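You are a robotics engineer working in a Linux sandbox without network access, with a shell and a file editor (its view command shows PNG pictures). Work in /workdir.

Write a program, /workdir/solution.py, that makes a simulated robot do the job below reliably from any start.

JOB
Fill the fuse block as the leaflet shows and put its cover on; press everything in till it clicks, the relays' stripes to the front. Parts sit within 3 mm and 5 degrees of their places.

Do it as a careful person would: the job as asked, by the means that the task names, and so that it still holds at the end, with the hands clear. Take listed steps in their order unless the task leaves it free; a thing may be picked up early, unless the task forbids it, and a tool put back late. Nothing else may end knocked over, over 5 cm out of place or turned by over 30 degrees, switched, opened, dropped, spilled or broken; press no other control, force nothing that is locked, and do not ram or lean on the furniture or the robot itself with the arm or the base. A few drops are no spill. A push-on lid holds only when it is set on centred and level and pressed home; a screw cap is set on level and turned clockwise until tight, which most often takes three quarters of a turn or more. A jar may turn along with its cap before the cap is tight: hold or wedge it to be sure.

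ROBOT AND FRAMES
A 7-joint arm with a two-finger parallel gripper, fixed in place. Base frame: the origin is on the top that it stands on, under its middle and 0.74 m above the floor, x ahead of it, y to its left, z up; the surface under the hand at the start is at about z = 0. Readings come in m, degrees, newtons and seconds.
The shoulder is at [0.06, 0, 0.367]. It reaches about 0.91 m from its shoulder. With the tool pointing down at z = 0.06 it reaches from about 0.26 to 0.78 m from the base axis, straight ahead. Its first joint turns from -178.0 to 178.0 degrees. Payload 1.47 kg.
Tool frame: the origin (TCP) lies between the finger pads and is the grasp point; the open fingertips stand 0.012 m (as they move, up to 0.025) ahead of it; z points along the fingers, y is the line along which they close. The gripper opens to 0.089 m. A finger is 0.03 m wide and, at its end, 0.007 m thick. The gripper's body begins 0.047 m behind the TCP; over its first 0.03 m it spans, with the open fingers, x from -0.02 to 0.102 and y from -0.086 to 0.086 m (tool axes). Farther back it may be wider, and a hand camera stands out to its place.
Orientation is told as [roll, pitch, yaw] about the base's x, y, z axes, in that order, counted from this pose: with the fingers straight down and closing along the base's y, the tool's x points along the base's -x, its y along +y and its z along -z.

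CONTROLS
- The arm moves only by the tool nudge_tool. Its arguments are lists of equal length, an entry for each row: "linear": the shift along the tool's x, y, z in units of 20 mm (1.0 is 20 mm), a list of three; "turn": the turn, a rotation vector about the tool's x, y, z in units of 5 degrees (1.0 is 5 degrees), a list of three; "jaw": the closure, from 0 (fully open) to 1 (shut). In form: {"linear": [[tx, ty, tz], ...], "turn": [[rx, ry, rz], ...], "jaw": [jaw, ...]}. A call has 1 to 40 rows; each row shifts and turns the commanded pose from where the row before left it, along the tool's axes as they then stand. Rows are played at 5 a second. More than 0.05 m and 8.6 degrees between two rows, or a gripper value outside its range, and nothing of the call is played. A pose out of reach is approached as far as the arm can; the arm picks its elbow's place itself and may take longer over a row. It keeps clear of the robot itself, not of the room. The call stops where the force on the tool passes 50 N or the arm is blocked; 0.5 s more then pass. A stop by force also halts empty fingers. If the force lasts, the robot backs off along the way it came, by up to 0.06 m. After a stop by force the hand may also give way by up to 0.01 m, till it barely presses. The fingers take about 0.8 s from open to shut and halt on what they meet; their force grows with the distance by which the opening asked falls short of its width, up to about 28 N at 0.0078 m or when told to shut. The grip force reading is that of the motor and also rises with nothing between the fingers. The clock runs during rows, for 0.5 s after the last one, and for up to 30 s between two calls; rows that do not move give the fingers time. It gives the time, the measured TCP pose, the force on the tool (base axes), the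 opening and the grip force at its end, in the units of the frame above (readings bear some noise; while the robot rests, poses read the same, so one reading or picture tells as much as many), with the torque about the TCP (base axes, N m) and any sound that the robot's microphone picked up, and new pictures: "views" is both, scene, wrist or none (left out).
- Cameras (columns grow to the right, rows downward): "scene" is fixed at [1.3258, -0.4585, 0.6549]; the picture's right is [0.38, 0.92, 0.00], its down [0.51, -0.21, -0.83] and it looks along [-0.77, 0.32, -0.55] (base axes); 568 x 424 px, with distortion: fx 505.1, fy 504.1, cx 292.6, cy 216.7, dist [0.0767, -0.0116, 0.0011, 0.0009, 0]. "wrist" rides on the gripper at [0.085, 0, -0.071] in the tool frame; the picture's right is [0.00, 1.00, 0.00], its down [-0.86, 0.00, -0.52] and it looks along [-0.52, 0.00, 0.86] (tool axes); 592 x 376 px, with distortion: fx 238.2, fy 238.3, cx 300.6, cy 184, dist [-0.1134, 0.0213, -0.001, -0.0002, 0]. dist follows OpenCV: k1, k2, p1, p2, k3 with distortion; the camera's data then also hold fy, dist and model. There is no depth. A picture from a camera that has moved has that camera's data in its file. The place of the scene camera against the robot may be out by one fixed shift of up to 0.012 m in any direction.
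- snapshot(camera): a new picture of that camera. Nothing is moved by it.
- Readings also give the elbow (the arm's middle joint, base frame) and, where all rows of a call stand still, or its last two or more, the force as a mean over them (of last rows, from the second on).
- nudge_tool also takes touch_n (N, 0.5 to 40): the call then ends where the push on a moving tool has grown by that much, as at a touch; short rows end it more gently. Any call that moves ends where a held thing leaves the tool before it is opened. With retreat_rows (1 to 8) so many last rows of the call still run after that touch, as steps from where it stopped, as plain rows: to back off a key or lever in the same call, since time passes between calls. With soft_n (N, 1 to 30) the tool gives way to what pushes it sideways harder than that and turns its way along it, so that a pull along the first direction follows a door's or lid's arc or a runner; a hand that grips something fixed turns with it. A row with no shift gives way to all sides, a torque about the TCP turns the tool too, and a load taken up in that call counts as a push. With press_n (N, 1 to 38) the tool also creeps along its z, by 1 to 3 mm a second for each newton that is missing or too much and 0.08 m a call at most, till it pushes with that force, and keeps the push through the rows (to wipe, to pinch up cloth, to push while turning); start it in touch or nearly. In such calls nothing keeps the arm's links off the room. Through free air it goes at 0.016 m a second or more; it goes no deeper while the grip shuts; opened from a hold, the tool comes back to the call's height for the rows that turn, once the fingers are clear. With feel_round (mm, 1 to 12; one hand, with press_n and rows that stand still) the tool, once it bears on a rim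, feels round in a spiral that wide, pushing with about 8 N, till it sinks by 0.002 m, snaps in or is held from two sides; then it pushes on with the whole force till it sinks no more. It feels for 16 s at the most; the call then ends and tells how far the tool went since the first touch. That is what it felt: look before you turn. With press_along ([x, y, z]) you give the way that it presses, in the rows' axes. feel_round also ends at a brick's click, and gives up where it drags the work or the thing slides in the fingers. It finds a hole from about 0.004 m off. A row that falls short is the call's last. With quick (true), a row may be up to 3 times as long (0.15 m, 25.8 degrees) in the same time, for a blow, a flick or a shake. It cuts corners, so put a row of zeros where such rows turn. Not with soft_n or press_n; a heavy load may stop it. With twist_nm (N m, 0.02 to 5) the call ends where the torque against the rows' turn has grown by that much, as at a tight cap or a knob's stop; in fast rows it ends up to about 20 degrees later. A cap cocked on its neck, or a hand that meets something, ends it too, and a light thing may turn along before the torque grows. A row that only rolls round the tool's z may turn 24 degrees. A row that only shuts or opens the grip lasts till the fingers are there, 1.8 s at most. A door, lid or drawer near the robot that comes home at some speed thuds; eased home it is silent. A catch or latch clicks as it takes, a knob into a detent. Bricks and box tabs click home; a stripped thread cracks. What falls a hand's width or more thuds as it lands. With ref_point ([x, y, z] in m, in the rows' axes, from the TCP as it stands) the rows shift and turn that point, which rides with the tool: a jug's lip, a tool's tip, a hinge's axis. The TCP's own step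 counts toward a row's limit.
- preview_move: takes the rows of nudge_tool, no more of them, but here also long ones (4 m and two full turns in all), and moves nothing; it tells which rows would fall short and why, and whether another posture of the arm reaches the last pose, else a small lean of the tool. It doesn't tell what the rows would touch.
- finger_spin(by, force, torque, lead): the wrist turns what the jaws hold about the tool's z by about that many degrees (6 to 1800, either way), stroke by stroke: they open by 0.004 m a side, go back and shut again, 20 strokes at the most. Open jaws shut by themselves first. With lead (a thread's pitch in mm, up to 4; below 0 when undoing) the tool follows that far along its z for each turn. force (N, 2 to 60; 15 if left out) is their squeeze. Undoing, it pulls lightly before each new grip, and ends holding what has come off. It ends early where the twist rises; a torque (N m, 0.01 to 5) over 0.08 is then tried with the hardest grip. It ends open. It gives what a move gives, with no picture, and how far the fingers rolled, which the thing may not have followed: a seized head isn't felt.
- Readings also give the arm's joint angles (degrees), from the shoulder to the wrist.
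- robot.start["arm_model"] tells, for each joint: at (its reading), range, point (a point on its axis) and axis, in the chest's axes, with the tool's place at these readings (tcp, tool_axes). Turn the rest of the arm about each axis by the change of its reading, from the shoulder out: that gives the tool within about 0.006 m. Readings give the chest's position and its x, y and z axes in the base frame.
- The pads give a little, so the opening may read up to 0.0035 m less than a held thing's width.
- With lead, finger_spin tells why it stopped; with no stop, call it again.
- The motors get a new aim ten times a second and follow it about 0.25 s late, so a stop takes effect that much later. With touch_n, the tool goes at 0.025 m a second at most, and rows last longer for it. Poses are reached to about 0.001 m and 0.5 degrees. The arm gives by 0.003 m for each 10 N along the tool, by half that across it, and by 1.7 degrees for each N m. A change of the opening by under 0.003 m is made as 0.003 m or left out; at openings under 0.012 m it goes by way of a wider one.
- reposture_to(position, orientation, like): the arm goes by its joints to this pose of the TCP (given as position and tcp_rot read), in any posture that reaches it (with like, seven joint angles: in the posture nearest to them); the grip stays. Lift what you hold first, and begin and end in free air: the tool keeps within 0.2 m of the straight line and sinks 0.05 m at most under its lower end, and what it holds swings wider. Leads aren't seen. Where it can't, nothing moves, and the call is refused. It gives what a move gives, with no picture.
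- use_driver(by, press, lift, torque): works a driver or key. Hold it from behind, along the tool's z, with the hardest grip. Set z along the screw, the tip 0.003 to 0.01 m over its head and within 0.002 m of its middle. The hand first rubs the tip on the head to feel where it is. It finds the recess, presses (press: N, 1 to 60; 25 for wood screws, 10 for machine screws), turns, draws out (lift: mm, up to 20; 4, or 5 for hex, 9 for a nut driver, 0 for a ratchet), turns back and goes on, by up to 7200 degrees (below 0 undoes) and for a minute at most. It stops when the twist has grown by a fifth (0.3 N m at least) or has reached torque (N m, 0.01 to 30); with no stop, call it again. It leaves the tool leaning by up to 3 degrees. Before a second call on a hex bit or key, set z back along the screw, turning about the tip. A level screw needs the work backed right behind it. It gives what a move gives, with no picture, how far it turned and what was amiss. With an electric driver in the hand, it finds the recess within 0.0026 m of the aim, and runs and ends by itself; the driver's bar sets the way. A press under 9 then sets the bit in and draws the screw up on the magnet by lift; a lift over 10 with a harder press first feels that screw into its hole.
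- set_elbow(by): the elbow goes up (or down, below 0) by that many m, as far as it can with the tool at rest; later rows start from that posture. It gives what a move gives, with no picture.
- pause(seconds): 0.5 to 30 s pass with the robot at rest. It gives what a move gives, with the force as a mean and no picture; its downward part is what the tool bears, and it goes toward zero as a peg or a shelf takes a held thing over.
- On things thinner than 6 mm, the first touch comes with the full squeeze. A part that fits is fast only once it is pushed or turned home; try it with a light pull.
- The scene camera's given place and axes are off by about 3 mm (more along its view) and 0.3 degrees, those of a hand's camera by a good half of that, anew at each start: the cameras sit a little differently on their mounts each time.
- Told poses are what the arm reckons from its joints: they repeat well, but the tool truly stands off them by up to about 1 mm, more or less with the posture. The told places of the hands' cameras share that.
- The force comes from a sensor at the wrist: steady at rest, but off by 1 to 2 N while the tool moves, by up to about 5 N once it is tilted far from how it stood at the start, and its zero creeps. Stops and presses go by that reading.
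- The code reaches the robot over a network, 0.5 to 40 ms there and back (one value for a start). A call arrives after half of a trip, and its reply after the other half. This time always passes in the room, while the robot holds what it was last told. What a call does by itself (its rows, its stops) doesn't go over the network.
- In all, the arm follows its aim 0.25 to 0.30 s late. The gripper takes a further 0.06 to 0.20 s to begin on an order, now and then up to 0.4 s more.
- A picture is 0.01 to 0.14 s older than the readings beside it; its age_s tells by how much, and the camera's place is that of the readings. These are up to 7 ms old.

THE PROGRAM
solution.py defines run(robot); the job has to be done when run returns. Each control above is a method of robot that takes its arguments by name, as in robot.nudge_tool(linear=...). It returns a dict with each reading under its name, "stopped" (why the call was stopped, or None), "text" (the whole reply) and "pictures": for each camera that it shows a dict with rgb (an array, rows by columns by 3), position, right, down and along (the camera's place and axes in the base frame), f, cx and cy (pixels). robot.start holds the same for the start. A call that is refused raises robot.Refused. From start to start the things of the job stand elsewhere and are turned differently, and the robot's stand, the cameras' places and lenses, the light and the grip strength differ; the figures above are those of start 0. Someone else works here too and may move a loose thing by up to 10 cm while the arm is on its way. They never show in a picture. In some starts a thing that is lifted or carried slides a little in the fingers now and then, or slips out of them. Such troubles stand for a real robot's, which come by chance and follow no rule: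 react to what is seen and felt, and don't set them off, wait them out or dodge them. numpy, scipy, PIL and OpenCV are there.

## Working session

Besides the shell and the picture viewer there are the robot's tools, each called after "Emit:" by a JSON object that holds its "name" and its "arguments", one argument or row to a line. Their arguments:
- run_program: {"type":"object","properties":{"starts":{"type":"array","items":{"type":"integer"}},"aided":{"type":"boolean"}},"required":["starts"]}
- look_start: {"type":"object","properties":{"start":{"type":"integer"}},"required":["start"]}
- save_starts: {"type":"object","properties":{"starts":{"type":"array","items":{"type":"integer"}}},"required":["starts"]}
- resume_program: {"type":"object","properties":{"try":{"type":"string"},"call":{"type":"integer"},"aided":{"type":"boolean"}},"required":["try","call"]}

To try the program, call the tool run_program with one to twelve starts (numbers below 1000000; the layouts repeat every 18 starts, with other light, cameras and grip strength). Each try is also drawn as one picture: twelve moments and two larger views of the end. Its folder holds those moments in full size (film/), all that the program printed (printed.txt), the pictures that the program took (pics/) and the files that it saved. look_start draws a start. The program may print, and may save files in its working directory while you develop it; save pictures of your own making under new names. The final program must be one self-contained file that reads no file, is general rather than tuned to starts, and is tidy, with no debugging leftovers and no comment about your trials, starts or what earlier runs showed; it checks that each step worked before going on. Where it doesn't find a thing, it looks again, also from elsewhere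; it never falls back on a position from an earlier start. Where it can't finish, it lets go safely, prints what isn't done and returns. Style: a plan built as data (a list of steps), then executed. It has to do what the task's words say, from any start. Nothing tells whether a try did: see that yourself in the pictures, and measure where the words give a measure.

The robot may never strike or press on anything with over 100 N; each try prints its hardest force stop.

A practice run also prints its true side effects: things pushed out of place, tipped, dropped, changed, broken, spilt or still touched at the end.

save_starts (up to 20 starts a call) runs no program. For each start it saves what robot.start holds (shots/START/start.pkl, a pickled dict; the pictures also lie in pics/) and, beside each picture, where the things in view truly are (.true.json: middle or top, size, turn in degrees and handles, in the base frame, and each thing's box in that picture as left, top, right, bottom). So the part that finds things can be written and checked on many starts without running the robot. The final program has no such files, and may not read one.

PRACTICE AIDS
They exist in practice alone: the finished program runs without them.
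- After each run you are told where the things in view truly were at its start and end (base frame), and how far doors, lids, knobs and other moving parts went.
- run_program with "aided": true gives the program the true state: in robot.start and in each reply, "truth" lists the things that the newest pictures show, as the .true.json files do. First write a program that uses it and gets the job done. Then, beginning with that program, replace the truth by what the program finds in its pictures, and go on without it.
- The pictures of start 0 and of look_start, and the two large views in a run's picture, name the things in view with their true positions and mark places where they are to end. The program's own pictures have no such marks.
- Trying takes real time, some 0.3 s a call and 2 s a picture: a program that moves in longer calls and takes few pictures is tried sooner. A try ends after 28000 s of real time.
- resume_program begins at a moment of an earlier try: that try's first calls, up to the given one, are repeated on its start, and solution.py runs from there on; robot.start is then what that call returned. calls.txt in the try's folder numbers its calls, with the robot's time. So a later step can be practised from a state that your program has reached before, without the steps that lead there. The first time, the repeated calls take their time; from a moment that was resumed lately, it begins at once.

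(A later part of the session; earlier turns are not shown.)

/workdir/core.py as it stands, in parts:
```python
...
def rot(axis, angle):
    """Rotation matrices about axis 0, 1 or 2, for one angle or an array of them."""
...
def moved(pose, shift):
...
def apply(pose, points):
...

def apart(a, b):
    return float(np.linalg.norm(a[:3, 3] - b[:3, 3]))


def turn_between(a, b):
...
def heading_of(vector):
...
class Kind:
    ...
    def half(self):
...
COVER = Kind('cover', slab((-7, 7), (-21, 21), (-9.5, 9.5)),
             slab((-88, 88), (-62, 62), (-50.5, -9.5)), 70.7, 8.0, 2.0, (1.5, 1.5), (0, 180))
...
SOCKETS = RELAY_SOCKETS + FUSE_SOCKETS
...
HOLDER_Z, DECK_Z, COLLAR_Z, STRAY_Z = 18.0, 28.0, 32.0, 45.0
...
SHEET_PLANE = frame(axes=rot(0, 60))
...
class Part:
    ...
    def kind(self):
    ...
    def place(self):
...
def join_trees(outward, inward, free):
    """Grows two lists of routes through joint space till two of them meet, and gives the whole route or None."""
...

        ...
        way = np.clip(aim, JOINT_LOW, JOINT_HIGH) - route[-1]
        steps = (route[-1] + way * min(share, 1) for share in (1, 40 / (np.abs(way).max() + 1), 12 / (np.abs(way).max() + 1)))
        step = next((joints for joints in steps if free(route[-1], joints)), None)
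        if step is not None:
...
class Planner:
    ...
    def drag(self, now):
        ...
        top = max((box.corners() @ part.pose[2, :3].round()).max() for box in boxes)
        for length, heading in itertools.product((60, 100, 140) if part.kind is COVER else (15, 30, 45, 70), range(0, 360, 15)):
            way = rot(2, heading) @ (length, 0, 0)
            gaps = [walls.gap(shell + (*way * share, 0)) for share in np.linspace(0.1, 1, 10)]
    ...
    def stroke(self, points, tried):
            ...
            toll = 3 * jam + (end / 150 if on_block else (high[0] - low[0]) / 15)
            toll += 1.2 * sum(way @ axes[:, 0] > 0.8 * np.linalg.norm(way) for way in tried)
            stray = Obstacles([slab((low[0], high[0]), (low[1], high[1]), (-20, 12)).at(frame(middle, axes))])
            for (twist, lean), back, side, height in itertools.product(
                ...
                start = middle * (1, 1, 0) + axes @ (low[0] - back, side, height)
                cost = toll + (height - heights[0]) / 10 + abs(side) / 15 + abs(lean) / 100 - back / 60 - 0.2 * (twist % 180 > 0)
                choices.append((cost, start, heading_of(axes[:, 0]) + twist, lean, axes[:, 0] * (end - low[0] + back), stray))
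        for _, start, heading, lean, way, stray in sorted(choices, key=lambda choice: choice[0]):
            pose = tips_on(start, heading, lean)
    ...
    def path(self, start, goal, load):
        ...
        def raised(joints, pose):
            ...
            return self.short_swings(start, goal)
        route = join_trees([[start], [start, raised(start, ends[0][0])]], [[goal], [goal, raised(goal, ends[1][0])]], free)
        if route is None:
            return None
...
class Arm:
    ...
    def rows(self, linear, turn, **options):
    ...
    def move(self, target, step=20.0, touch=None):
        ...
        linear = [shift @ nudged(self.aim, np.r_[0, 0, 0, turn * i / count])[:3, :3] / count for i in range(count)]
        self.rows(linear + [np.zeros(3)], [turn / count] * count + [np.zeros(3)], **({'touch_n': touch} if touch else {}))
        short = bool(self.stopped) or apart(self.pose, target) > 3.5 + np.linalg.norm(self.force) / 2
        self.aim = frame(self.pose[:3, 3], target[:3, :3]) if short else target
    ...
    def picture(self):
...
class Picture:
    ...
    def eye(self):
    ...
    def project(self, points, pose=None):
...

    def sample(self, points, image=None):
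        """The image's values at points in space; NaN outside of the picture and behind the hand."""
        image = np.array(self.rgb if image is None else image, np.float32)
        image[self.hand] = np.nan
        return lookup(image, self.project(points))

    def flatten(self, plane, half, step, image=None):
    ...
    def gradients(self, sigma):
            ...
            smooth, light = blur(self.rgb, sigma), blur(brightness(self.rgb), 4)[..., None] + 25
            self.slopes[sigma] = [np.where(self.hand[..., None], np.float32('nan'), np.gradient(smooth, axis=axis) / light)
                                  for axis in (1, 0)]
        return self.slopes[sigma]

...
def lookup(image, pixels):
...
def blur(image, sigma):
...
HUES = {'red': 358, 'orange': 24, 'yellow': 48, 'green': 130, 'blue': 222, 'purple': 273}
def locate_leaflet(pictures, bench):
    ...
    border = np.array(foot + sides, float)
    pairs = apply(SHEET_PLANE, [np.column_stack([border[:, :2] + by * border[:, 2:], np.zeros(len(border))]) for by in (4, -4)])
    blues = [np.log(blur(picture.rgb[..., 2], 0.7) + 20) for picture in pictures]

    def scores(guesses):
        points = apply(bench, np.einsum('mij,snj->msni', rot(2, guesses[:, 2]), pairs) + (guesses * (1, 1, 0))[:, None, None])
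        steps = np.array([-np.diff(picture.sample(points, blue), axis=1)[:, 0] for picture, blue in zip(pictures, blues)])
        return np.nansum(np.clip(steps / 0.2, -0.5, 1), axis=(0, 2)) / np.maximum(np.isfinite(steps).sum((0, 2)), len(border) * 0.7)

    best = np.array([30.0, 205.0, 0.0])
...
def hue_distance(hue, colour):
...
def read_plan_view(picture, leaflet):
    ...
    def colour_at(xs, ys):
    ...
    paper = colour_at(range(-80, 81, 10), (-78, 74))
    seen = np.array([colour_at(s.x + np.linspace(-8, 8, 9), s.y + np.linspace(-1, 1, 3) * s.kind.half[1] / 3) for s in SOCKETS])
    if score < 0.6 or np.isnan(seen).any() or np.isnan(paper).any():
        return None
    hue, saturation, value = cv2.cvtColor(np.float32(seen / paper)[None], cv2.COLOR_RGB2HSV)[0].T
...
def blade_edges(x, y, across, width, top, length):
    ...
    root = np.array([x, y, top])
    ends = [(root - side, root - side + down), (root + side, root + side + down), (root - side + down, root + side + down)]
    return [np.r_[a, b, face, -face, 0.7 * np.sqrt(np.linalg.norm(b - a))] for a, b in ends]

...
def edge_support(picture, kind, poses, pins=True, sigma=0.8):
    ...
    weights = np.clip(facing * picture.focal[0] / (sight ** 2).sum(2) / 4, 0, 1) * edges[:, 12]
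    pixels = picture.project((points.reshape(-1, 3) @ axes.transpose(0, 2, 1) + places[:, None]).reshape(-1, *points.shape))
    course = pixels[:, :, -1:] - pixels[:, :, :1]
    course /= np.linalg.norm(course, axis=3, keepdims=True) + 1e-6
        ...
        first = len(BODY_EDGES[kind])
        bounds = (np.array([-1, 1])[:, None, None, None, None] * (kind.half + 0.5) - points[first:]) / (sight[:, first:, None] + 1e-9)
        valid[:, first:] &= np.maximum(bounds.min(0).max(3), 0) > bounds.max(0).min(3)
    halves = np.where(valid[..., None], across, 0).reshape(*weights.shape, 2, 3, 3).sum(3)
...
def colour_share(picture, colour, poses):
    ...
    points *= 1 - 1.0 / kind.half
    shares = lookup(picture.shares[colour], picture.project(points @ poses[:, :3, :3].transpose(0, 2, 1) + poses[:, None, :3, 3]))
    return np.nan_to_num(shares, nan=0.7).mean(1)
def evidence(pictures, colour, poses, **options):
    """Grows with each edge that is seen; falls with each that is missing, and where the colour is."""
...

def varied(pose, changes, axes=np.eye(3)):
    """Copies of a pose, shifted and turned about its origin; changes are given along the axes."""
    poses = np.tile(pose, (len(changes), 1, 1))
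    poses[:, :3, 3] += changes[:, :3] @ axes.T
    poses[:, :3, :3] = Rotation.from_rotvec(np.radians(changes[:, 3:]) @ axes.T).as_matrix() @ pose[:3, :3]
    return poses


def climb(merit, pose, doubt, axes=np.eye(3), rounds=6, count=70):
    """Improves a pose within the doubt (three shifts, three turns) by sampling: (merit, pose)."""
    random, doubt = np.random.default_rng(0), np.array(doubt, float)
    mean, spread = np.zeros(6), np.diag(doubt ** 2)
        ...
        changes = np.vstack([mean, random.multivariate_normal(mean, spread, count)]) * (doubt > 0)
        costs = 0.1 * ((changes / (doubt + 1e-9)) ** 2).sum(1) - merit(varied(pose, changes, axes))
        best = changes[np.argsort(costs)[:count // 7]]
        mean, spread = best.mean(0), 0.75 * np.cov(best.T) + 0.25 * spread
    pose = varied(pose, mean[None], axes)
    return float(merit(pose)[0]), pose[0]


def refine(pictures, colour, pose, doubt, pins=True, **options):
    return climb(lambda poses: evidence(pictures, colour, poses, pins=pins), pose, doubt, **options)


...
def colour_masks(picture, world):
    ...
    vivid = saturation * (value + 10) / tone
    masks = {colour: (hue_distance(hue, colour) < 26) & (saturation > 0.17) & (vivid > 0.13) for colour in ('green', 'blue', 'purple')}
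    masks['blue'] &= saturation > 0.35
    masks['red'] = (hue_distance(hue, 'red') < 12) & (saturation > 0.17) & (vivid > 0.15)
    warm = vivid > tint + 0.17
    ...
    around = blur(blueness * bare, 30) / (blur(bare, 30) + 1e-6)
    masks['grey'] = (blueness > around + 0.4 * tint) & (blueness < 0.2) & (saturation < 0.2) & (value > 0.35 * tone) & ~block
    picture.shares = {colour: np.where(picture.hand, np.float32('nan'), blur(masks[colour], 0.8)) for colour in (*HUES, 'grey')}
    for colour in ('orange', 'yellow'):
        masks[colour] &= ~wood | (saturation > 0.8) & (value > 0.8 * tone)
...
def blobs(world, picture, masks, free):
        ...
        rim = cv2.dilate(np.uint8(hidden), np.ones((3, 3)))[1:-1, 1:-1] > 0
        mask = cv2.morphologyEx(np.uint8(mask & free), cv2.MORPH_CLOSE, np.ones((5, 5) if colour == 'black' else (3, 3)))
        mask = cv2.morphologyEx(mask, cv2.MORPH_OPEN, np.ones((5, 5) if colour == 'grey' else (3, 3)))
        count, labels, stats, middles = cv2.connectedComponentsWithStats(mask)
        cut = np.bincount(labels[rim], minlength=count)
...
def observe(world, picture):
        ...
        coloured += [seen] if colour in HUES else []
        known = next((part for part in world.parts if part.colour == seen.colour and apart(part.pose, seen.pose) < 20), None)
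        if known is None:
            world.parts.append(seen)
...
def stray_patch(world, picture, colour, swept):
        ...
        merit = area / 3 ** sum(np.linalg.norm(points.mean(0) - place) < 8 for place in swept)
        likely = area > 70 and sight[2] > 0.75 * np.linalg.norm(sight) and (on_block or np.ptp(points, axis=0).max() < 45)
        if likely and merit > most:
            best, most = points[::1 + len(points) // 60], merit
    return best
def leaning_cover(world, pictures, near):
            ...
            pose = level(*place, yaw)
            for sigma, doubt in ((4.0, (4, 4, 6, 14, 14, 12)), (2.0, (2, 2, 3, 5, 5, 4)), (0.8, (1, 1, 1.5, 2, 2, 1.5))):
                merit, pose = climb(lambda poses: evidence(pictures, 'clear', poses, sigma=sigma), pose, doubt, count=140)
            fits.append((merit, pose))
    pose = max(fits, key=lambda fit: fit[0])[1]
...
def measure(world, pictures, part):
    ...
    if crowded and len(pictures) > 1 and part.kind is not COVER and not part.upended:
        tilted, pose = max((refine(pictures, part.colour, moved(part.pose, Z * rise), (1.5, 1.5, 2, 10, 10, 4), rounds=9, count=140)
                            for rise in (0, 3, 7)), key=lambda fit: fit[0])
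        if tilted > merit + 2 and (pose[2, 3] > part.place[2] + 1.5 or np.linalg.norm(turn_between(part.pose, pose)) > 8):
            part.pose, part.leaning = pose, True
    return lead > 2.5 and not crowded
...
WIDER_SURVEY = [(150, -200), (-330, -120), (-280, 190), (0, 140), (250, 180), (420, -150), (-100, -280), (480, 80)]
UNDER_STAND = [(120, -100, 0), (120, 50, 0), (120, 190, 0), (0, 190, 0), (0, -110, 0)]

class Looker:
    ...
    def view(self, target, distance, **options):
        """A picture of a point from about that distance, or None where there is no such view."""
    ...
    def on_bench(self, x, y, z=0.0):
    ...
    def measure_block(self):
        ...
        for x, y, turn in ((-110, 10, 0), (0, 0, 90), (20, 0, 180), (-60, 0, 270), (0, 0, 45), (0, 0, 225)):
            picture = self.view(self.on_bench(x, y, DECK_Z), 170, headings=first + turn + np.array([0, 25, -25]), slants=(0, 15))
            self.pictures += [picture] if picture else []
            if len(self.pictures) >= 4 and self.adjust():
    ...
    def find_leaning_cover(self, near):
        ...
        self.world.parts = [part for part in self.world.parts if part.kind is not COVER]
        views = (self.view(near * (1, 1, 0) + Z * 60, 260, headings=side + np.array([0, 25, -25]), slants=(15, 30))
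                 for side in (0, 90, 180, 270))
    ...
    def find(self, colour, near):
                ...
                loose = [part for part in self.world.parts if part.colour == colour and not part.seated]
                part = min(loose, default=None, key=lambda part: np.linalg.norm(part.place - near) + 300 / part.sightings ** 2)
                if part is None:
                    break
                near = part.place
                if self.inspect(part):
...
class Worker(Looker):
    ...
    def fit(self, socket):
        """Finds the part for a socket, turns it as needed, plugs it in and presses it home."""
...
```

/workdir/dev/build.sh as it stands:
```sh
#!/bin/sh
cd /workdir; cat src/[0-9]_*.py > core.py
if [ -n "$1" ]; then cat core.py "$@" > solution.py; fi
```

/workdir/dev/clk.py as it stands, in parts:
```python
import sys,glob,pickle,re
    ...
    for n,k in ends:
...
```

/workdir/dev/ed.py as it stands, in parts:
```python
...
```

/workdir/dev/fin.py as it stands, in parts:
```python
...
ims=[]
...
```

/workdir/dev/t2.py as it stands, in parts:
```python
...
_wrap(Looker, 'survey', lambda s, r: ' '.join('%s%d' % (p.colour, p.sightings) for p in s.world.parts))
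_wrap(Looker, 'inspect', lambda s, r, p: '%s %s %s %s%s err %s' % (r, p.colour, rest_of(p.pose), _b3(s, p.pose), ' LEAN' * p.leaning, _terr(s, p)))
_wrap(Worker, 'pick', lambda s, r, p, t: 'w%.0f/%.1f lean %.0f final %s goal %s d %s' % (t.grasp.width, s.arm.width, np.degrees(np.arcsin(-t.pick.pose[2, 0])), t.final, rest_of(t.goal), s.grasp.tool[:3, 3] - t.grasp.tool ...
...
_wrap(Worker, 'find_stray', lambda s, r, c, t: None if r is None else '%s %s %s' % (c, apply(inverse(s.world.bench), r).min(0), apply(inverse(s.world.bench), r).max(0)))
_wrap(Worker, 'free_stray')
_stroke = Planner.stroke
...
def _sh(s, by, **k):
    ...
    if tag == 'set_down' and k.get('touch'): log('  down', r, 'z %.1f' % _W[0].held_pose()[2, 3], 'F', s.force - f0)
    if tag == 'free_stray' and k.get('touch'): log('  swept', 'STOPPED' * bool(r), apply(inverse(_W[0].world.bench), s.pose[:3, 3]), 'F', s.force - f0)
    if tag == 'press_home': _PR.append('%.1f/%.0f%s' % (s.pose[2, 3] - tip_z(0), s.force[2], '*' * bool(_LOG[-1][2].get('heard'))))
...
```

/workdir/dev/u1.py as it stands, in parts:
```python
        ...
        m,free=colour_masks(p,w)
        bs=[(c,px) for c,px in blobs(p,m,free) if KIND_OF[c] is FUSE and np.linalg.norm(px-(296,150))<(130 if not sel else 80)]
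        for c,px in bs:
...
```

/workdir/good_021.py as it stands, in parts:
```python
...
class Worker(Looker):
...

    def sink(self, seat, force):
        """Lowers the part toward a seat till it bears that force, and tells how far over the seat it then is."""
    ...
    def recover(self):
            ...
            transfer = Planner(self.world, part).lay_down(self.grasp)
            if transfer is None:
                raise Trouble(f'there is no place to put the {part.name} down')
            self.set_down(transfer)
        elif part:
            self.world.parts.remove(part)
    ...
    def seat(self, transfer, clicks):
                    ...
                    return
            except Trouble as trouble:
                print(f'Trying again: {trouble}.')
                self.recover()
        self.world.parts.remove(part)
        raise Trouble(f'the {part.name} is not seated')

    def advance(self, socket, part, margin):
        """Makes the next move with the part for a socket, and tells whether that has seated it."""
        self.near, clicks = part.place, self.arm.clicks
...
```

```bash
cd /workdir/dev && cat > e28.py <<'E'
from ed import sub
sub('3',"""        steps = (route[-1] + way * min(share, 1) for share in (1, 40 / (np.abs(way).max() + 1), 12 / (np.abs(way).max() + 1)))
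""","""        steps = (route[-1] + way * min(stride / (np.abs(way).max() + 1), 1) for stride in (np.inf, 40, 12))
""")
sub('3',"""        for length, heading in itertools.product((60, 100, 140) if part.kind is COVER else (15, 30, 45, 70), range(0, 360, 15)):
""","""        lengths = (60, 100, 140) if part.kind is COVER else (15, 30, 45, 70)
        for length, heading in itertools.product(lengths, range(0, 360, 15)):
""")
sub('3',"""                cost = toll + (height - heights[0]) / 10 + abs(side) / 15 + abs(lean) / 100 - back / 60 - 0.2 * (twist % 180 > 0)
                choices.append((cost, start, heading_of(axes[:, 0]) + twist, lean, axes[:, 0] * (end - low[0] + back), stray))
""","""                cost = (toll + (height - heights[0]) / 10 + abs(side) / 15 + abs(lean) / 100 - back / 60
                        - 0.2 * (twist % 180 > 0))
                way = axes[:, 0] * (end - low[0] + back)
                choices.append((cost, start, heading_of(way) + twist, lean, way, stray))
""")
sub('3',"""            toll += 1.2 * sum(way @ axes[:, 0] > 0.8 * np.linalg.norm(way) for way in tried)
""","""            toll += 1.2 * sum(earlier @ axes[:, 0] > 0.8 * np.linalg.norm(earlier) for earlier in tried)
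""")
sub('3',"""        route = join_trees([[start], [start, raised(start, ends[0][0])]], [[goal], [goal, raised(goal, ends[1][0])]], free)
""","""        outward, inward = ([[joints], [joints, raised(joints, end[0])]] for joints, end in zip((start, goal), ends))
        route = join_trees(outward, inward, free)
""")
sub('4',"""        self.rows(linear + [np.zeros(3)], [turn / count] * count + [np.zeros(3)], **({'touch_n': touch} if touch else {}))
""","""        options = {'touch_n': touch} if touch else {}
        self.rows(linear + [np.zeros(3)], [turn / count] * count + [np.zeros(3)], **options)
""")
sub('5',"""            self.slopes[sigma] = [np.where(self.hand[..., None], np.float32('nan'), np.gradient(smooth, axis=axis) / light)
                                  for axis in (1, 0)]
""","""            self.slopes[sigma] = [self.without_hand(np.gradient(smooth, axis=axis) / light) for axis in (1, 0)]
""")
sub('5','''    def sample(self, points, image=None):
        """The image's values at points in space; NaN outside of the picture and behind the hand."""
        image = np.array(self.rgb if image is None else image, np.float32)
        image[self.hand] = np.nan
        return lookup(image, self.project(points))
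''','''    def without_hand(self, image):
        image = np.array(image, np.float32)
        image[self.hand] = np.nan
        return image

    def sample(self, points, image=None):
        """The image's values at points in space; NaN outside of the picture and behind the hand."""
        return lookup(self.without_hand(self.rgb if image is None else image), self.project(points))
''')
sub('5',"""    pairs = apply(SHEET_PLANE, [np.column_stack([border[:, :2] + by * border[:, 2:], np.zeros(len(border))]) for by in (4, -4)])
""","""    pairs = apply(SHEET_PLANE, [np.column_stack([border[:, :2] + by * border[:, 2:], np.zeros(len(border))])
                                for by in (4, -4)])
""")
sub('5',"""        points = apply(bench, np.einsum('mij,snj->msni', rot(2, guesses[:, 2]), pairs) + (guesses * (1, 1, 0))[:, None, None])
        steps = np.array([-np.diff(picture.sample(points, blue), axis=1)[:, 0] for picture, blue in zip(pictures, blues)])
        return np.nansum(np.clip(steps / 0.2, -0.5, 1), axis=(0, 2)) / np.maximum(np.isfinite(steps).sum((0, 2)), len(border) * 0.7)
""","""        turned = np.einsum('mij,snj->msni', rot(2, guesses[:, 2]), pairs)
        points = apply(bench, turned + (guesses * (1, 1, 0))[:, None, None])
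        steps = -np.diff([picture.sample(points, blue) for picture, blue in zip(pictures, blues)], axis=2)[:, :, 0]
        count = np.maximum(np.isfinite(steps).sum((0, 2)), len(border) * 0.7)
        return np.nansum(np.clip(steps / 0.2, -0.5, 1), axis=(0, 2)) / count
""")
sub('5',"""    seen = np.array([colour_at(s.x + np.linspace(-8, 8, 9), s.y + np.linspace(-1, 1, 3) * s.kind.half[1] / 3) for s in SOCKETS])
""","""    seen = np.array([colour_at(s.x + np.linspace(-8, 8, 9), s.y + np.linspace(-1, 1, 3) * s.kind.half[1] / 3)
                     for s in SOCKETS])
""")
sub('6',"""    ends = [(root - side, root - side + down), (root + side, root + side + down), (root - side + down, root + side + down)]
""","""    left, right = root - side, root + side
    ends = [(left, left + down), (right, right + down), (left + down, right + down)]
""")
sub('6',"""    pixels = picture.project((points.reshape(-1, 3) @ axes.transpose(0, 2, 1) + places[:, None]).reshape(-1, *points.shape))
""","""    pixels = picture.project(apply_each(poses, points.reshape(-1, 3)).reshape(-1, *points.shape))
""")
sub('6',"""        bounds = (np.array([-1, 1])[:, None, None, None, None] * (kind.half + 0.5) - points[first:]) / (sight[:, first:, None] + 1e-9)
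""","""        faces = np.array([-1, 1])[:, None, None, None, None] * (kind.half + 0.5)
        bounds = (faces - points[first:]) / (sight[:, first:, None] + 1e-9)
""")
sub('6',"picture.project(points @ poses[:, :3, :3].transpose(0, 2, 1) + poses[:, None, :3, 3]))","picture.project(apply_each(poses, points)))")
sub('1','''def apart(a, b):''','''def apply_each(poses, points):
    return points @ poses[:, :3, :3].transpose(0, 2, 1) + poses[:, None, :3, 3]


def apart(a, b):''')
sub('6',"""    masks = {colour: (hue_distance(hue, colour) < 26) & (saturation > 0.17) & (vivid > 0.13) for colour in ('green', 'blue', 'purple')}
""","""    masks = {colour: (hue_distance(hue, colour) < 26) & (saturation > 0.17) & (vivid > 0.13)
             for colour in ('green', 'blue', 'purple')}
""")
sub('6',"""    masks['grey'] = (blueness > around + 0.4 * tint) & (blueness < 0.2) & (saturation < 0.2) & (value > 0.35 * tone) & ~block
    picture.shares = {colour: np.where(picture.hand, np.float32('nan'), blur(masks[colour], 0.8)) for colour in (*HUES, 'grey')}
""","""    neutral = (blueness > around + 0.4 * tint) & (blueness < 0.2) & (saturation < 0.2)
    masks['grey'] = neutral & (value > 0.35 * tone) & ~block
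    picture.shares = {colour: picture.without_hand(blur(masks[colour], 0.8)) for colour in (*HUES, 'grey')}
""")
sub('6',"""        mask = cv2.morphologyEx(np.uint8(mask & free), cv2.MORPH_CLOSE, np.ones((5, 5) if colour == 'black' else (3, 3)))
        mask = cv2.morphologyEx(mask, cv2.MORPH_OPEN, np.ones((5, 5) if colour == 'grey' else (3, 3)))
""","""        gap, speck = {'black': (5, 3), 'grey': (3, 5)}.get(colour, (3, 3))
        mask = cv2.morphologyEx(np.uint8(mask & free), cv2.MORPH_CLOSE, np.ones((gap, gap)))
        mask = cv2.morphologyEx(mask, cv2.MORPH_OPEN, np.ones((speck, speck)))
""")
sub('6',"""        known = next((part for part in world.parts if part.colour == seen.colour and apart(part.pose, seen.pose) < 20), None)
""","""        alike = (part for part in world.parts if part.colour == seen.colour)
        known = next((part for part in alike if apart(part.pose, seen.pose) < 20), None)
""")
sub('6',"""        likely = area > 70 and sight[2] > 0.75 * np.linalg.norm(sight) and (on_block or np.ptp(points, axis=0).max() < 45)
        if likely and merit > most:
""","""        sized = area > 70 and (on_block or np.ptp(points, axis=0).max() < 45)
        if sized and merit > most and sight[2] > 0.75 * np.linalg.norm(sight):
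""")
sub('6',"""            for sigma, doubt in ((4.0, (4, 4, 6, 14, 14, 12)), (2.0, (2, 2, 3, 5, 5, 4)), (0.8, (1, 1, 1.5, 2, 2, 1.5))):
                merit, pose = climb(lambda poses: evidence(pictures, 'clear', poses, sigma=sigma), pose, doubt, count=140)
""","""            for sigma, doubt in ((4, (4, 4, 6, 14, 14, 12)), (2, (2, 2, 3, 5, 5, 4)), (0.8, (1, 1, 1.5, 2, 2, 1.5))):
                merit, pose = refine(pictures, 'clear', pose, doubt, count=140, sigma=sigma)
""")
sub('6',"""def climb(merit, pose, doubt, axes=np.eye(3), rounds=6, count=70):
    \"\"\"Improves a pose within the doubt (three shifts, three turns) by sampling: (merit, pose).\"\"\"
""","""def refine(pictures, colour, pose, doubt, rounds=6, count=70, **options):
    \"\"\"Improves a part's pose within the doubt (three shifts, three turns) by sampling: (evidence, pose).\"\"\"
""")
sub('6',"""        costs = 0.1 * ((changes / (doubt + 1e-9)) ** 2).sum(1) - merit(varied(pose, changes, axes))
""","""        merit = evidence(pictures, colour, varied(pose, changes), **options)
        costs = 0.1 * ((changes / (doubt + 1e-9)) ** 2).sum(1) - merit
""")
sub('6',"""    pose = varied(pose, mean[None], axes)
    return float(merit(pose)[0]), pose[0]


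def refine(pictures, colour, pose, doubt, pins=True, **options):
    return climb(lambda poses: evidence(pictures, colour, poses, pins=pins), pose, doubt, **options)
""","""    poses = varied(pose, mean[None])
    return float(evidence(pictures, colour, poses, **options)[0]), poses[0]
""")
sub('6','''def varied(pose, changes, axes=np.eye(3)):
    """Copies of a pose, shifted and turned about its origin; changes are given along the axes."""
    poses = np.tile(pose, (len(changes), 1, 1))
    poses[:, :3, 3] += changes[:, :3] @ axes.T
    poses[:, :3, :3] = Rotation.from_rotvec(np.radians(changes[:, 3:]) @ axes.T).as_matrix() @ pose[:3, :3]
''','''def varied(pose, changes):
    """Copies of a pose, shifted and turned about its origin; changes are given along the base's axes."""
    poses = np.tile(pose, (len(changes), 1, 1))
    poses[:, :3, 3] += changes[:, :3]
    poses[:, :3, :3] = Rotation.from_rotvec(np.radians(changes[:, 3:])).as_matrix() @ pose[:3, :3]
''')
sub('6',"""        tilted, pose = max((refine(pictures, part.colour, moved(part.pose, Z * rise), (1.5, 1.5, 2, 10, 10, 4), rounds=9, count=140)
                            for rise in (0, 3, 7)), key=lambda fit: fit[0])
        if tilted > merit + 2 and (pose[2, 3] > part.place[2] + 1.5 or np.linalg.norm(turn_between(part.pose, pose)) > 8):
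""","""        fits = [refine(pictures, part.colour, moved(part.pose, Z * rise), (1.5, 1.5, 2, 10, 10, 4), rounds=9, count=140)
                for rise in (0, 3, 7)]
        tilted, pose = max(fits, key=lambda fit: fit[0])
        differs = pose[2, 3] > part.place[2] + 1.5 or np.linalg.norm(turn_between(part.pose, pose)) > 8
        if tilted > merit + 2 and differs:
""")
sub('7',"""            picture = self.view(self.on_bench(x, y, DECK_Z), 170, headings=first + turn + np.array([0, 25, -25]), slants=(0, 15))
""","""            picture = self.view(self.on_bench(x, y, DECK_Z), 170, headings=first + turn + LEEWAY, slants=(0, 15))
""")
sub('7',"headings=side + np.array([0, 25, -25])","headings=side + LEEWAY")
sub('7',"UNDER_STAND = ","LEEWAY = np.array([0, 25, -25])\nUNDER_STAND = ")
sub('7',"""                part = min(loose, default=None, key=lambda part: np.linalg.norm(part.place - near) + 300 / part.sightings ** 2)
                if part is None:
                    break
""","""                if not loose:
                    break
                part = min(loose, key=lambda part: np.linalg.norm(part.place - near) + 300 / part.sightings ** 2)
""")
E
python e28.py; cd ..; dev/build.sh; python dev/lint.py; grep -n "climb\|axes=" core.py | head; sed -i 's/blobs(p,m,free)/blobs(w,p,m,free)/' dev/u1.py; grep -n "def sub" -A8 dev/ed.py; cat dev/d7.py | head -40
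```

```text
unused run
42:def frame(place=(0, 0, 0), axes=np.eye(3)):
181:        return -min(box.corners()[:, 2].min() for box in self.boxes(frame(axes=axes)))
222:SHEET_PLANE = frame(axes=rot(0, 60))
1367:                for turned in (pose, pose @ frame(axes=rot(1, 180)))]
1:def sub(path, old, new):
2-    import glob
3-    path=glob.glob('/workdir/src/%s*.py'%path)[0] if len(path)==1 else path
4-    s=open(path).read(); assert s.count(old)==1,(path,old[:60],s.count(old)); open(path,'w').write(s.replace(old,new))
from off import *
from multiprocessing import Pool
MID={FUSE:-6.35,RELAY:-5.5,COVER:-20.5}
def one(d):
    D=load_run(d);w=full_world(D);T=[t for t in all_truth(D) if 'leaflet' not in t['name'] and 'tape' not in t['name']]
    C=np.array([np.array(t['centre'])*1e3 for t in T]);t0=time.time()
    for p in D['pictures']:
        if p.tag!='close': observe(w,p)
    o=[];used=set()
    for q in w.parts:
        e=np.linalg.norm(C-apply(q.pose,(0,0,MID[q.kind])),axis=1);i=e.argmin()
        if e[i]<20: used.add(i)
        if e[i]>4 or q.sightings<2: o.append('%s n%d e%.0f %s'%(q.colour,q.sightings,e[i],rest_of(q.pose)[:2])+(str(apply(inverse(w.bench),q.place)) if e[i]>20 else ''))
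    o+=['MISSING %s %s'%(T[i]['name'],apply(inverse(w.bench),C[i])) for i in range(len(T)) if i not in used]
    o.append('\n    ')
    cl=[p for p in D['pictures'] if p.tag=='close']
    for i,t in enumerate(T):
        ps=[p for p in cl if np.linalg.norm(p.project(C[i])-(300,150))<45 and np.linalg.norm(p.eye-C[i])<270]
        if not ps: continue
        for p in ps: observe(w,p)
        q=min(w.parts,key=lambda q:np.linalg.norm(q.place-C[i]));sure=measure(w,ps[:2],q)
        e=apply(q.pose,(0,0,MID[q.kind]))-C[i]
        o.append('%s[%d] %s%s%s%s'%(q.colour,len(ps),e,' sure'*int(sure),(' LEAN%.0f'%np.degrees(np.arccos(q.pose[2,1])))*q.leaning,' (true lean)'*(q.kind is FUSE and t['foot_top_z'][1]>.0105)))
    return '%d %d parts %.0fs '%(D['start'],len(w.parts),time.time()-t0)+'; '.join(o)
if __name__=='__main__':
    with Pool(2) as pl: print('\n'.join(pl.map(one,DATA)))
```

```bash
cd /workdir/dev && cat > e29.py <<'E'
from ed import sub
sub('8','''    def sink(self, seat, force):''','''    def set_down_here(self):
        hover = self.arm.aim
        self.arm.shift(-Z * hover[2, 3], step=4, touch=2.5)
        self.let_go(hover, 10)

    def sink(self, seat, force):''')
sub('8','''            if transfer is None:
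                raise Trouble(f'there is no place to put the {part.name} down')
            self.set_down(transfer)
''','''            if transfer:
                self.set_down(transfer)
            else:
                self.set_down_here()
''')
sub('8','''                return
            except Trouble as trouble:
                print(f'Trying again: {trouble}.')


def run''','''                return
            except Trouble as trouble:
                print(f'Trying again: {trouble}.')
        if self.held:
            self.set_down_here()


def run''')
E
python e29.py; cd ..; dev/build.sh; python dev/u2.py 2>&1 | cut -c1-120 | head -2; timeout 500 python dev/d7.py 2>&1 | grep -v "^    " | cut -c1-150 | head -20; sed -i "s/^_wrap(Worker, 'free_stray')/_wrap(Worker, 'sweep'); _wrap(Looker, 'find_leaning_cover', lambda s, r, n: r and (_b3(s, r.pose), np.degrees(np.arccos(r.pose[2, 2])), _terr(s, r)))/; s/tag == 'free_stray'/tag == 'sweep'/; s/' LEAN' \* p.leaning,/' LEAN' * p.leaning + ' UPENDED' * bool(p.upended),/" dev/t2.py; dev/build.sh dev/hook.py dev/t2.py dev/t3.py
```

```text
020_start7 4 6.7s (array([ 0.3, -0.5, -0.9]), np.float64(18.207793039746043), 18, 0.5689903866010297, [0.77, 0.75, 0.76,
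020_start7 3 5.1s (array([ 0.1, -0.5, -1. ]), np.float64(18.345337947575306), 18, 0.51864964289922, [0.76, 0.75, 0.77])
0 12 parts 5s clear n1 e1 st; 
1 13 parts 7s clear n1 e0 st; 
2 12 parts 10s 
4 12 parts 7s grey n3 e11 ly; 
5 12 parts 8s yellow n6 e4 ly; grey n3 e6 ly; 
6 12 parts 7s blue n1 e2 ly; 
9 13 parts 7s grey n1 e33 st[-293.5 -177.1   23.4]; 
10 12 parts 4s blue n1 e1 ly; orange n1 e2 ly; 
11 12 parts 6s 
12 12 parts 6s green n1 e12 ly; clear n1 e2 st; 
13 13 parts 7s grey n4 e11 ly; grey n1 e0 st; 
14 12 parts 5s purple n8 e11 ly; green n6 e12 ly; clear n1 e0 st; 
15 12 parts 6s clear n1 e1 st; 
16 12 parts 7s 
17 13 parts 4s green n2 e4 ly; clear n1 e2 st; grey n1 e1 st; 
```

Emit:
{"name": "run_program", "arguments": {
  "starts": [0,9,7,12,10,2],
  "aided": true
}}

```text
start 0: the program ran to its end; ended at 2361 s after 1306 calls; force stops 2, the hardest at 50 N; side effects: none; picture: runs/022_start0/film.png
truly, at the start (base frame, m): blade fuse middle [0.264, -0.256, 0.004], turned 10.0 degrees; blade fuse middle [0.383, -0.093, 0.008], turned -26.0 degrees; blade fuse middle [0.158, 0.03, 0.004], turned -9.0 degrees; blade fuse middle [0.476, -0.016, 0.004], turned -106.0 degrees; blade fuse middle [0.541, 0.043, 0.004], turned -14.0 degrees; blade fuse middle [0.436, -0.243, 0.004], turned 43.0 degrees; blade fuse middle [0.57, -0.228, 0.004], turned 41.0 degrees; blade fuse middle [0.428, 0.037, 0.004], turned -49.0 degrees; plug-in relay middle [0.753, -0.11, 0.014], turned 122.0 degrees; plug-in relay middle [0.675, -0.008, 0.025], turned 0.0 degrees; plug-in relay middle [0.675, -0.07, 0.025], turned 0.0 degrees; fuse cover middle [0.875, -0.013, 0.03], turned 83.0 degrees
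truly, at the end (base frame, m): blade fuse middle [0.264, -0.256, 0.004], turned 10.0 degrees; blade fuse middle [0.48, -0.106, 0.033], turned 180.0 degrees; blade fuse middle [0.526, -0.083, 0.039], turned 0.0 degrees; blade fuse middle [0.56, -0.106, 0.033], turned -180.0 degrees; blade fuse middle [0.44, -0.142, 0.032], turned -180.0 degrees; blade fuse middle [0.52, -0.106, 0.033], turned 180.0 degrees; blade fuse middle [0.441, -0.002, 0.015], turned -94.0 degrees; blade fuse middle [0.44, -0.106, 0.033], turned -180.0 degrees; plug-in relay middle [0.446, -0.064, 0.036], turned 0.0 degrees; plug-in relay middle [0.499, -0.063, 0.037], turned 0.0 degrees; plug-in relay middle [0.554, -0.064, 0.035], turned 1.0 degrees; fuse cover middle [0.875, -0.013, 0.03], turned 83.0 degrees; leaflet middle [0.484, 0.203, 0.133], turned 5.0 degrees

start 9: the program ran to its end; ended at 1717 s after 1007 calls; force stops 1, the hardest at 50 N; side effects: none; picture: runs/022_start9/film.png
truly, at the start (base frame, m): blade fuse middle [0.555, 0.19, 0.004], turned -30.0 degrees; blade fuse middle [0.314, 0.057, 0.004], turned 152.0 degrees; blade fuse middle [0.176, -0.151, 0.004], turned 33.0 degrees; blade fuse middle [0.326, -0.111, 0.004], turned 11.0 degrees; blade fuse middle [0.367, 0.178, 0.004], turned -22.0 degrees; blade fuse middle [0.382, -0.09, 0.004], turned 56.0 degrees; blade fuse middle [0.273, 0.195, 0.004], turned -59.0 degrees; blade fuse middle [0.473, -0.08, 0.004], turned 76.0 degrees; plug-in relay middle [0.551, -0.088, 0.014], turned 174.0 degrees; plug-in relay middle [0.625, 0.142, 0.025], turned 0.0 degrees; plug-in relay middle [0.625, 0.08, 0.025], turned 0.0 degrees; fuse cover middle [0.82, 0.139, 0.03], turned 32.0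 degrees; leaflet middle [0.486, 0.345, 0.133], turned 0.0 degrees
truly, at the end (base frame, m): blade fuse middle [0.51, 0.008, 0.033], turned 0.0 degrees; blade fuse middle [0.43, 0.044, 0.033], turned 180.0 degrees; blade fuse middle [0.43, 0.008, 0.033], turned 0.0 degrees; blade fuse middle [0.51, 0.044, 0.032], turned 0.0 degrees; blade fuse middle [0.389, 0.008, 0.033], turned 0.0 degrees; blade fuse middle [0.47, 0.044, 0.033], turned 180.0 degrees; blade fuse middle [0.47, 0.008, 0.032], turned 180.0 degrees; blade fuse middle [0.39, 0.044, 0.032], turned 180.0 degrees; plug-in relay middle [0.396, 0.086, 0.035], turned 0.0 degrees; plug-in relay middle [0.45, 0.086, 0.035], turned 0.0 degrees; plug-in relay middle [0.504, 0.086, 0.035], turned 0.0 degrees; fuse cover middle [0.45, 0.05, 0.05], turned 0.0 degrees

start 7: the program ran to its end; ended at 1849 s after 1169 calls; force stops 3, the hardest at 50 N; side effects: none; picture: runs/022_start7/film.png
truly, at the start (base frame, m): blade fuse middle [0.499, 0.017, 0.004], turned -114.0 degrees; blade fuse middle [0.325, -0.127, 0.004], turned 89.0 degrees; blade fuse middle [0.336, -0.34, 0.004], turned 71.0 degrees; blade fuse middle [0.461, -0.221, 0.004], turned -179.0 degrees; blade fuse middle [0.239, -0.296, 0.004], turned -27.0 degrees; blade fuse middle [0.536, -0.243, 0.004], turned -77.0 degrees; blade fuse middle [0.36, -0.244, 0.004], turned 85.0 degrees; blade fuse middle [0.155, -0.141, 0.004], turned -16.0 degrees; plug-in relay middle [0.625, -0.132, 0.025], turned 0.0 degrees; plug-in relay middle [0.625, -0.008, 0.025], turned 0.0 degrees; plug-in relay middle [0.625, -0.07, 0.025], turned 0.0 degrees; fuse cover middle [0.788, -0.232, 0.03], turned 103.0 degrees
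truly, at the end (base frame, m): blade fuse middle [0.39, -0.106, 0.033], turned 180.0 degrees; blade fuse middle [0.43, -0.106, 0.033], turned 180.0 degrees; blade fuse middle [0.43, -0.142, 0.033], turned -180.0 degrees; blade fuse middle [0.51, -0.106, 0.033], turned 180.0 degrees; blade fuse middle [0.39, -0.142, 0.032], turned 180.0 degrees; blade fuse middle [0.47, -0.106, 0.032], turned 0.0 degrees; blade fuse middle [0.574, -0.093, 0.007], turned 48.0 degrees; blade fuse middle [0.155, -0.141, 0.004], turned -16.0 degrees; plug-in relay middle [0.396, -0.064, 0.035], turned 0.0 degrees; plug-in relay middle [0.45, -0.064, 0.035], turned 0.0 degrees; plug-in relay middle [0.504, -0.064, 0.035], turned 0.0 degrees; fuse cover middle [0.788, -0.232, 0.03], turned 103.0 degrees; leaflet middle [0.412, 0.186, 0.133], turned 4.0 degrees

start 12: the program ran to its end; ended at 1285 s after 749 calls; force stops 1, the hardest at 50 N; side effects: none; picture: runs/022_start12/film.png
truly, at the start (base frame, m): blade fuse middle [0.412, -0.101, 0.004], turned -14.0 degrees; blade fuse middle [0.385, -0.479, 0.004], turned -6.0 degrees; blade fuse middle [0.107, -0.383, 0.004], turned -149.0 degrees; blade fuse middle [0.364, -0.414, 0.004], turned -138.0 degrees; blade fuse middle [0.228, -0.326, 0.007], turned -1.0 degrees; blade fuse middle [0.356, -0.541, 0.004], turned -169.0 degrees; blade fuse middle [0.405, -0.341, 0.004], turned 62.0 degrees; blade fuse middle [0.037, -0.255, 0.004], turned -27.0 degrees; plug-in relay middle [0.094, -0.574, 0.014], turned -57.0 degrees; plug-in relay middle [0.342, -0.625, 0.025], turned -90.0 degrees; plug-in relay middle [0.28, -0.625, 0.025], turned -90.0 degrees; fuse cover middle [0.149, -0.776, 0.03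], turned -175.0 degrees
truly, at the end (base frame, m): blade fuse middle [0.412, -0.101, 0.004], turned -14.0 degrees; blade fuse middle [0.382, -0.504, 0.004], turned -27.0 degrees; blade fuse middle [0.107, -0.383, 0.004], turned -149.0 degrees; blade fuse middle [0.428, -0.373, 0.005], turned -120.0 degrees; blade fuse middle [0.228, -0.326, 0.007], turned -1.0 degrees; blade fuse middle [0.356, -0.541, 0.004], turned -169.0 degrees; blade fuse middle [0.429, -0.304, 0.004], turned -160.0 degrees; blade fuse middle [0.037, -0.255, 0.004], turned -27.0 degrees; plug-in relay middle [0.286, -0.396, 0.035], turned -90.0 degrees; plug-in relay middle [0.286, -0.45, 0.035], turned -90.0 degrees; plug-in relay middle [0.428, -0.489, 0.014], turned -168.0 degrees; fuse cover middle [0.149, -0.776, 0.03], turned -175.0 degrees

start 10: the program ran to its end; ended at 974 s after 609 calls; force stops 2, the hardest at 50 N; side effects: none; picture: runs/022_start10/film.png
truly, at the start (base frame, m): blade fuse middle [0.447, -0.071, 0.004], turned -77.0 degrees; blade fuse middle [0.402, 0.335, 0.004], turned 72.0 degrees; blade fuse middle [0.399, 0.193, 0.004], turned 50.0 degrees; blade fuse middle [0.682, 0.266, 0.004], turned 98.0 degrees; blade fuse middle [0.49, 0.004, 0.004], turned 149.0 degrees; blade fuse middle [0.609, 0.042, 0.004], turned -54.0 degrees; blade fuse middle [0.481, 0.333, 0.004], turned -150.0 degrees; blade fuse middle [0.277, 0.068, 0.004], turned -110.0 degrees; plug-in relay middle [0.278, -0.03, 0.025], turned -135.0 degrees; plug-in relay middle [0.41, -0.147, 0.014], turned 24.0 degrees; plug-in relay middle [0.322, -0.074, 0.025], turned -135.0 degrees; fuse cover middle [0.206, -0.239, 0.03], turned 142.0 degrees
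truly, at the end (base frame, m): blade fuse middle [0.437, -0.024, 0.017], turned 35.0 degrees; blade fuse middle [0.556, -0.07, 0.015], turned -46.0 degrees; blade fuse middle [0.387, 0.2, 0.004], turned 60.0 degrees; blade fuse middle [0.682, 0.266, 0.004], turned 98.0 degrees; blade fuse middle [0.479, -0.024, 0.004], turned 137.0 degrees; blade fuse middle [0.609, 0.042, 0.004], turned -54.0 degrees; blade fuse middle [0.481, 0.333, 0.004], turned -150.0 degrees; blade fuse middle [0.463, 0.118, 0.033], turned 45.0 degrees; plug-in relay middle [0.488, 0.084, 0.035], turned -135.0 degrees; plug-in relay middle [0.45, 0.045, 0.035], turned -135.0 degrees; plug-in relay middle [0.412, 0.007, 0.035], turned -135.0 degrees; fuse cover middle [0.206, -0.239, 0.03], turned 142.0 degrees; leaflet middle [0.678, -0.091, 0.133], turned -138.0 degrees

start 2: the program ran to its end; ended at 1886 s after 1099 calls; force stops 0; side effects: none; picture: runs/022_start2/film.png
truly, at the start (base frame, m): blade fuse middle [0.544, 0.053, 0.004], turned 112.0 degrees; blade fuse middle [0.454, 0.048, 0.004], turned -107.0 degrees; blade fuse middle [0.493, -0.275, 0.004], turned -124.0 degrees; blade fuse middle [0.377, 0.108, 0.004], turned 66.0 degrees; blade fuse middle [0.257, 0.12, 0.004], turned 7.0 degrees; blade fuse middle [0.544, -0.182, 0.004], turned 179.0 degrees; blade fuse middle [0.642, -0.175, 0.004], turned -117.0 degrees; blade fuse middle [0.664, -0.067, 0.006], turned 0.0 degrees; plug-in relay middle [0.599, -0.257, 0.014], turned 60.0 degrees; plug-in relay middle [0.656, 0.029, 0.014], turned 176.0 degrees; plug-in relay middle [0.725, -0.02, 0.025], turned 0.0 degrees; fuse cover middle [0.906, -0.06, 0.03], turned 146.0 degrees;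 leaflet middle [0.535, 0.257, 0.133], turned -1.0 degrees
truly, at the end (base frame, m): blade fuse middle [0.61, -0.092, 0.032], turned 0.0 degrees; blade fuse middle [0.53, -0.056, 0.032], turned 0.0 degrees; blade fuse middle [0.53, -0.092, 0.033], turned -180.0 degrees; blade fuse middle [0.57, -0.092, 0.033], turned -180.0 degrees; blade fuse middle [0.49, -0.092, 0.033], turned 180.0 degrees; blade fuse middle [0.57, -0.056, 0.032], turned 180.0 degrees; blade fuse middle [0.61, -0.056, 0.033], turned 0.0 degrees; blade fuse middle [0.49, -0.056, 0.033], turned 180.0 degrees; plug-in relay middle [0.496, -0.014, 0.035], turned 0.0 degrees; plug-in relay middle [0.55, -0.014, 0.035], turned 0.0 degrees; plug-in relay middle [0.604, -0.014, 0.035], turned 0.0 degrees; fuse cover middle [0.55, -0.05, 0.05], turned 180.0 degrees
```

```bash
cd /workdir; python dev/sum.py 022 | cut -c1-1300; grep -h "UPENDED\|find_leaning" runs/022*/out.txt | cut -c1-160
```

```text
022_start0 .<#32>..R1 .<#93>S!S!S!S!S!S!S!S...R2 .<#266>SSSSS...R3 [#480 arm found no way.].<#505>..F1(2) .<#582>..F2 .<#654>D..F3 .<#738>[#753 orange fuse is no longer where it was.]D.F4(2) [#830 red fuse was not gripped.].<#849>.[#896 red fuse is not seated.]..F5(5) D.<#984>S!S!S![#1056 no loose yellow fuse was found.]SS!SS![#1138 no loose yellow fuse was found.]S!SS![#1209 no loose yellow fuse was found.]SSSSS![#1303 Stopped: no loose yellow fuse was found. Not don]END 2361.3
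022_start2 .<#34>...[#79 arm was stopped: held thing left tool; commanded]..[#127 grey relay slipped out of fingers.].R1(2) .<#181>S...R2 .<#277>...R3(2) .<#368>..F1(4) .<#459>[#476 blue fuse was not gripped.]DD..F2(2) .<#577>..F3 .<#651>.F4(2) .<#717>..F5 .<#791>SD.F6 .<#871>..F7(2) .<#948>D.F8 DD.<#1038>..block END 1886.2
022_start7 .<#32>S!S...R1 .<#179>...R2 .<#282>[#295 black relay is no longer where it was.]...R3 .<#377>[#392 green fuse is no longer where it was.]D..F1 .<#473>S[#500 blue fuse is no longer where it was.]D.F2(2) .<#572>S..F3 [#654 orange fuse is no longer where it was.].<#672>S..F4 .<#760>..F5 .<#831>S..F6 D[#914 orange fuse cannot be got at.][#923 orange fuse cannot be got at.][#932 orange fuse cannot be got at.][#941 orange fuse cannot be got at.][#950 orange fuse cannot be got at.][#959 orange fuse cannot be got at.][#968 orange fuse cannot be got at.][#977 orange fuse cannot be got at.][#986 orange fuse cannot be got at.][#995 orange fuse cannot be got at.][#1004 orange fuse cannot be got at.][#1013 orange fuse cannot be got at.][#1022 orange fuse cannot be got at.][#1031 orange fuse cannot be got at.][#1040 orange fuse cannot be got at.][#1049 orange fuse cannot be got at.][#1058 orange fuse cannot be got at.][#1067 orange fuse cannot be got at.][#1076 orange fuse cannot be got at.][#1085 orange fuse cannot be got at.][#1094 orange fuse cannot be got at.][#1103 orange fuse cannot be got at.][#1112 orange fuse cannot be got at.][#1121 orange fuse cannot be got at.][#1130 orange fuse cannot be got at.][#1139 orange fuse cannot be got at.][#1148 orange fuse cannot be got at.][
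022_start9 .<#35>..R1 .<#113>S..R2 .<#193>...R3 [#282 green fuse is no longer where it was.].<#300>.F1 .<#357>SD.F2 .<#435>..F3 .<#508>.F4 .<#565>D.F5(8) .<#665>..F6(3) .<#749>S..F7(5) .<#853>..F8(5) .<#947>..block END 1716.8
022_start10 .<#35>...R1 .<#121>...R2 .<#210>..R3(2) .<#297>S..F1 .<#383>S[#447 no loose blue fuse was found.][#500 no loose blue fuse was found.][#553 no loose blue fuse was found.][#606 Stopped: no loose blue fuse was found. Not done:]END 973.7
022_start12 .<#39>...R1 .<#121>..R2 .<#195>SSS!SS![#363 no loose black relay was found.]SSSS[#503 no loose black relay was found.]SS!S[#629 no loose black relay was found.]SS![#746 Stopped: no loose black relay was found. Not don]END 1285.0
#1048 find_leaning_cover (array([-67.5,  50. ,  84.3]), np.float64(20.104763221654117), array([ 0.2, -0.1, -0.9]))
#957 find_leaning_cover (array([61.5, 54.3, 76.6]), np.float64(15.503164209871937), array([ 0.7,  0.3, -0.2]))
```

```bash
cd /workdir; python dev/q6.py 022_start12:428,-489,14:196:364 022_start10:556,-70,15:384:450 022_start7:574,-93,7:900:935 022_start0:526,-83,39:1210:1303 | cut -c1-150; sed -n '/^#195 DROP/,/^#363/p' runs/022_start12/out.txt | grep "DROP\|find_stray [a-z]\|swept\|inspect" | cut -c1-100 | head -14;  sed -n '/^#383 DROP/,/^#447/p' runs/022_start10/out.txt | cut -c1-120 | head; sed -n '/F6 DONE/,/^#923/p' runs/022_start7/out.txt | cut -c1-120
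```

```text
022_start12 [ 38.2 178.3  14. ] leaflet frame [  2.8 -15.9  14. ]
[(269, 275), (258, 275), (267, 276), (293, 277), (306, 279), (282, 280), (340, 291), (227, 291)]
022_start10 [  6.9 192.9  14.9] leaflet frame [76.4  2.8 15. ]
[(389, 272), (397, 273), (417, 290), (387, 306), (401, 309), (399, 334), (405, 348), (445, 348)]
022_start7 [123.7   7.6   6.9] leaflet frame [ 142.4 -188.7    7. ]
[(923, 187), (901, 188), (930, 189), (921, 189), (912, 189), (914, 189), (903, 190), (932, 190)]
022_start0 [26.3 17.  39.1] leaflet frame [  25.2 -180.2   39. ]
[(1214, 206), (1249, 206), (1238, 206), (1260, 206), (1225, 207), (1223, 227), (1258, 227), (1247, 237)]
#195 DROP black relay [-49.9  49.9 122.3]
#254 find_stray black [-25.   31.7  10. ] [ 8.9 59.2 10. ]
#258 find_stray black [-36.6  31.7  45. ] [-18.4  56.2  45. ]
#263   swept  [-27.8  71.7  71.3] F [ 0.2  0.2 -0.1]
#269 find_stray black [-36.4  30.1  45. ] [-19.   55.7  45. ]
#276   swept  [-26.5 -72.3  68.6] F [ 0.4  0.  -0.5]
#282 find_stray black [-35.8  30.6  45. ] [-17.6  55.2  45. ]
#286   swept STOPPED [-27.1  18.2  69.5] F [-0.1  0.6  0.7]
#293 find_stray black [-34.9  29.4  45. ] [-18.   55.1  45. ]
#300   swept  [-25.2 -72.7  71.4] F [0.2 0.2 0.2]
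#306 find_stray black [-35.6  31.7  45. ] [-17.7  54.5  45. ]
#310   swept STOPPED [-27.2  17.4  68.9] F [-0.6 -0.2  0. ]
#383 DROP blue fuse [ 36.2  35.3 104.7]
#383 PRINT Trying again: test drop.
#389 find_stray blue [-16.8  34.   44.9] [12.3 49.3 44.9]
#389 stroke [-2.2 -6.  56.4] z[ 0.  0. -1.] y[ 0. -1.  0.] way [ 0.  76.5  0. ]
#393   swept  [-1.7 71.9 81. ] F [-0.2  0.  -0.1]
#397 find_stray None
#399 find_stray None
#447 PRINT Trying again: no loose blue fuse was found.
#898 fit F6 DONE t=1558
#903 inspect True orange lying [120.9  -0.5   5.7] LEAN err [ 1.  -0.6 -2.5]
#909 drag [120.7  17.7   5.7]
#914 inspect True orange lying [128.8   3.    6.5] LEAN err [ 0.4 -0.3  0.1]
#914 PRINT Trying again: the orange fuse cannot be got at.
#917 find_stray None
#919 find_stray None
#923 inspect True orange lying [128.8   2.9   5.8] LEAN err [ 0.6 -0.3 -0.1]
```

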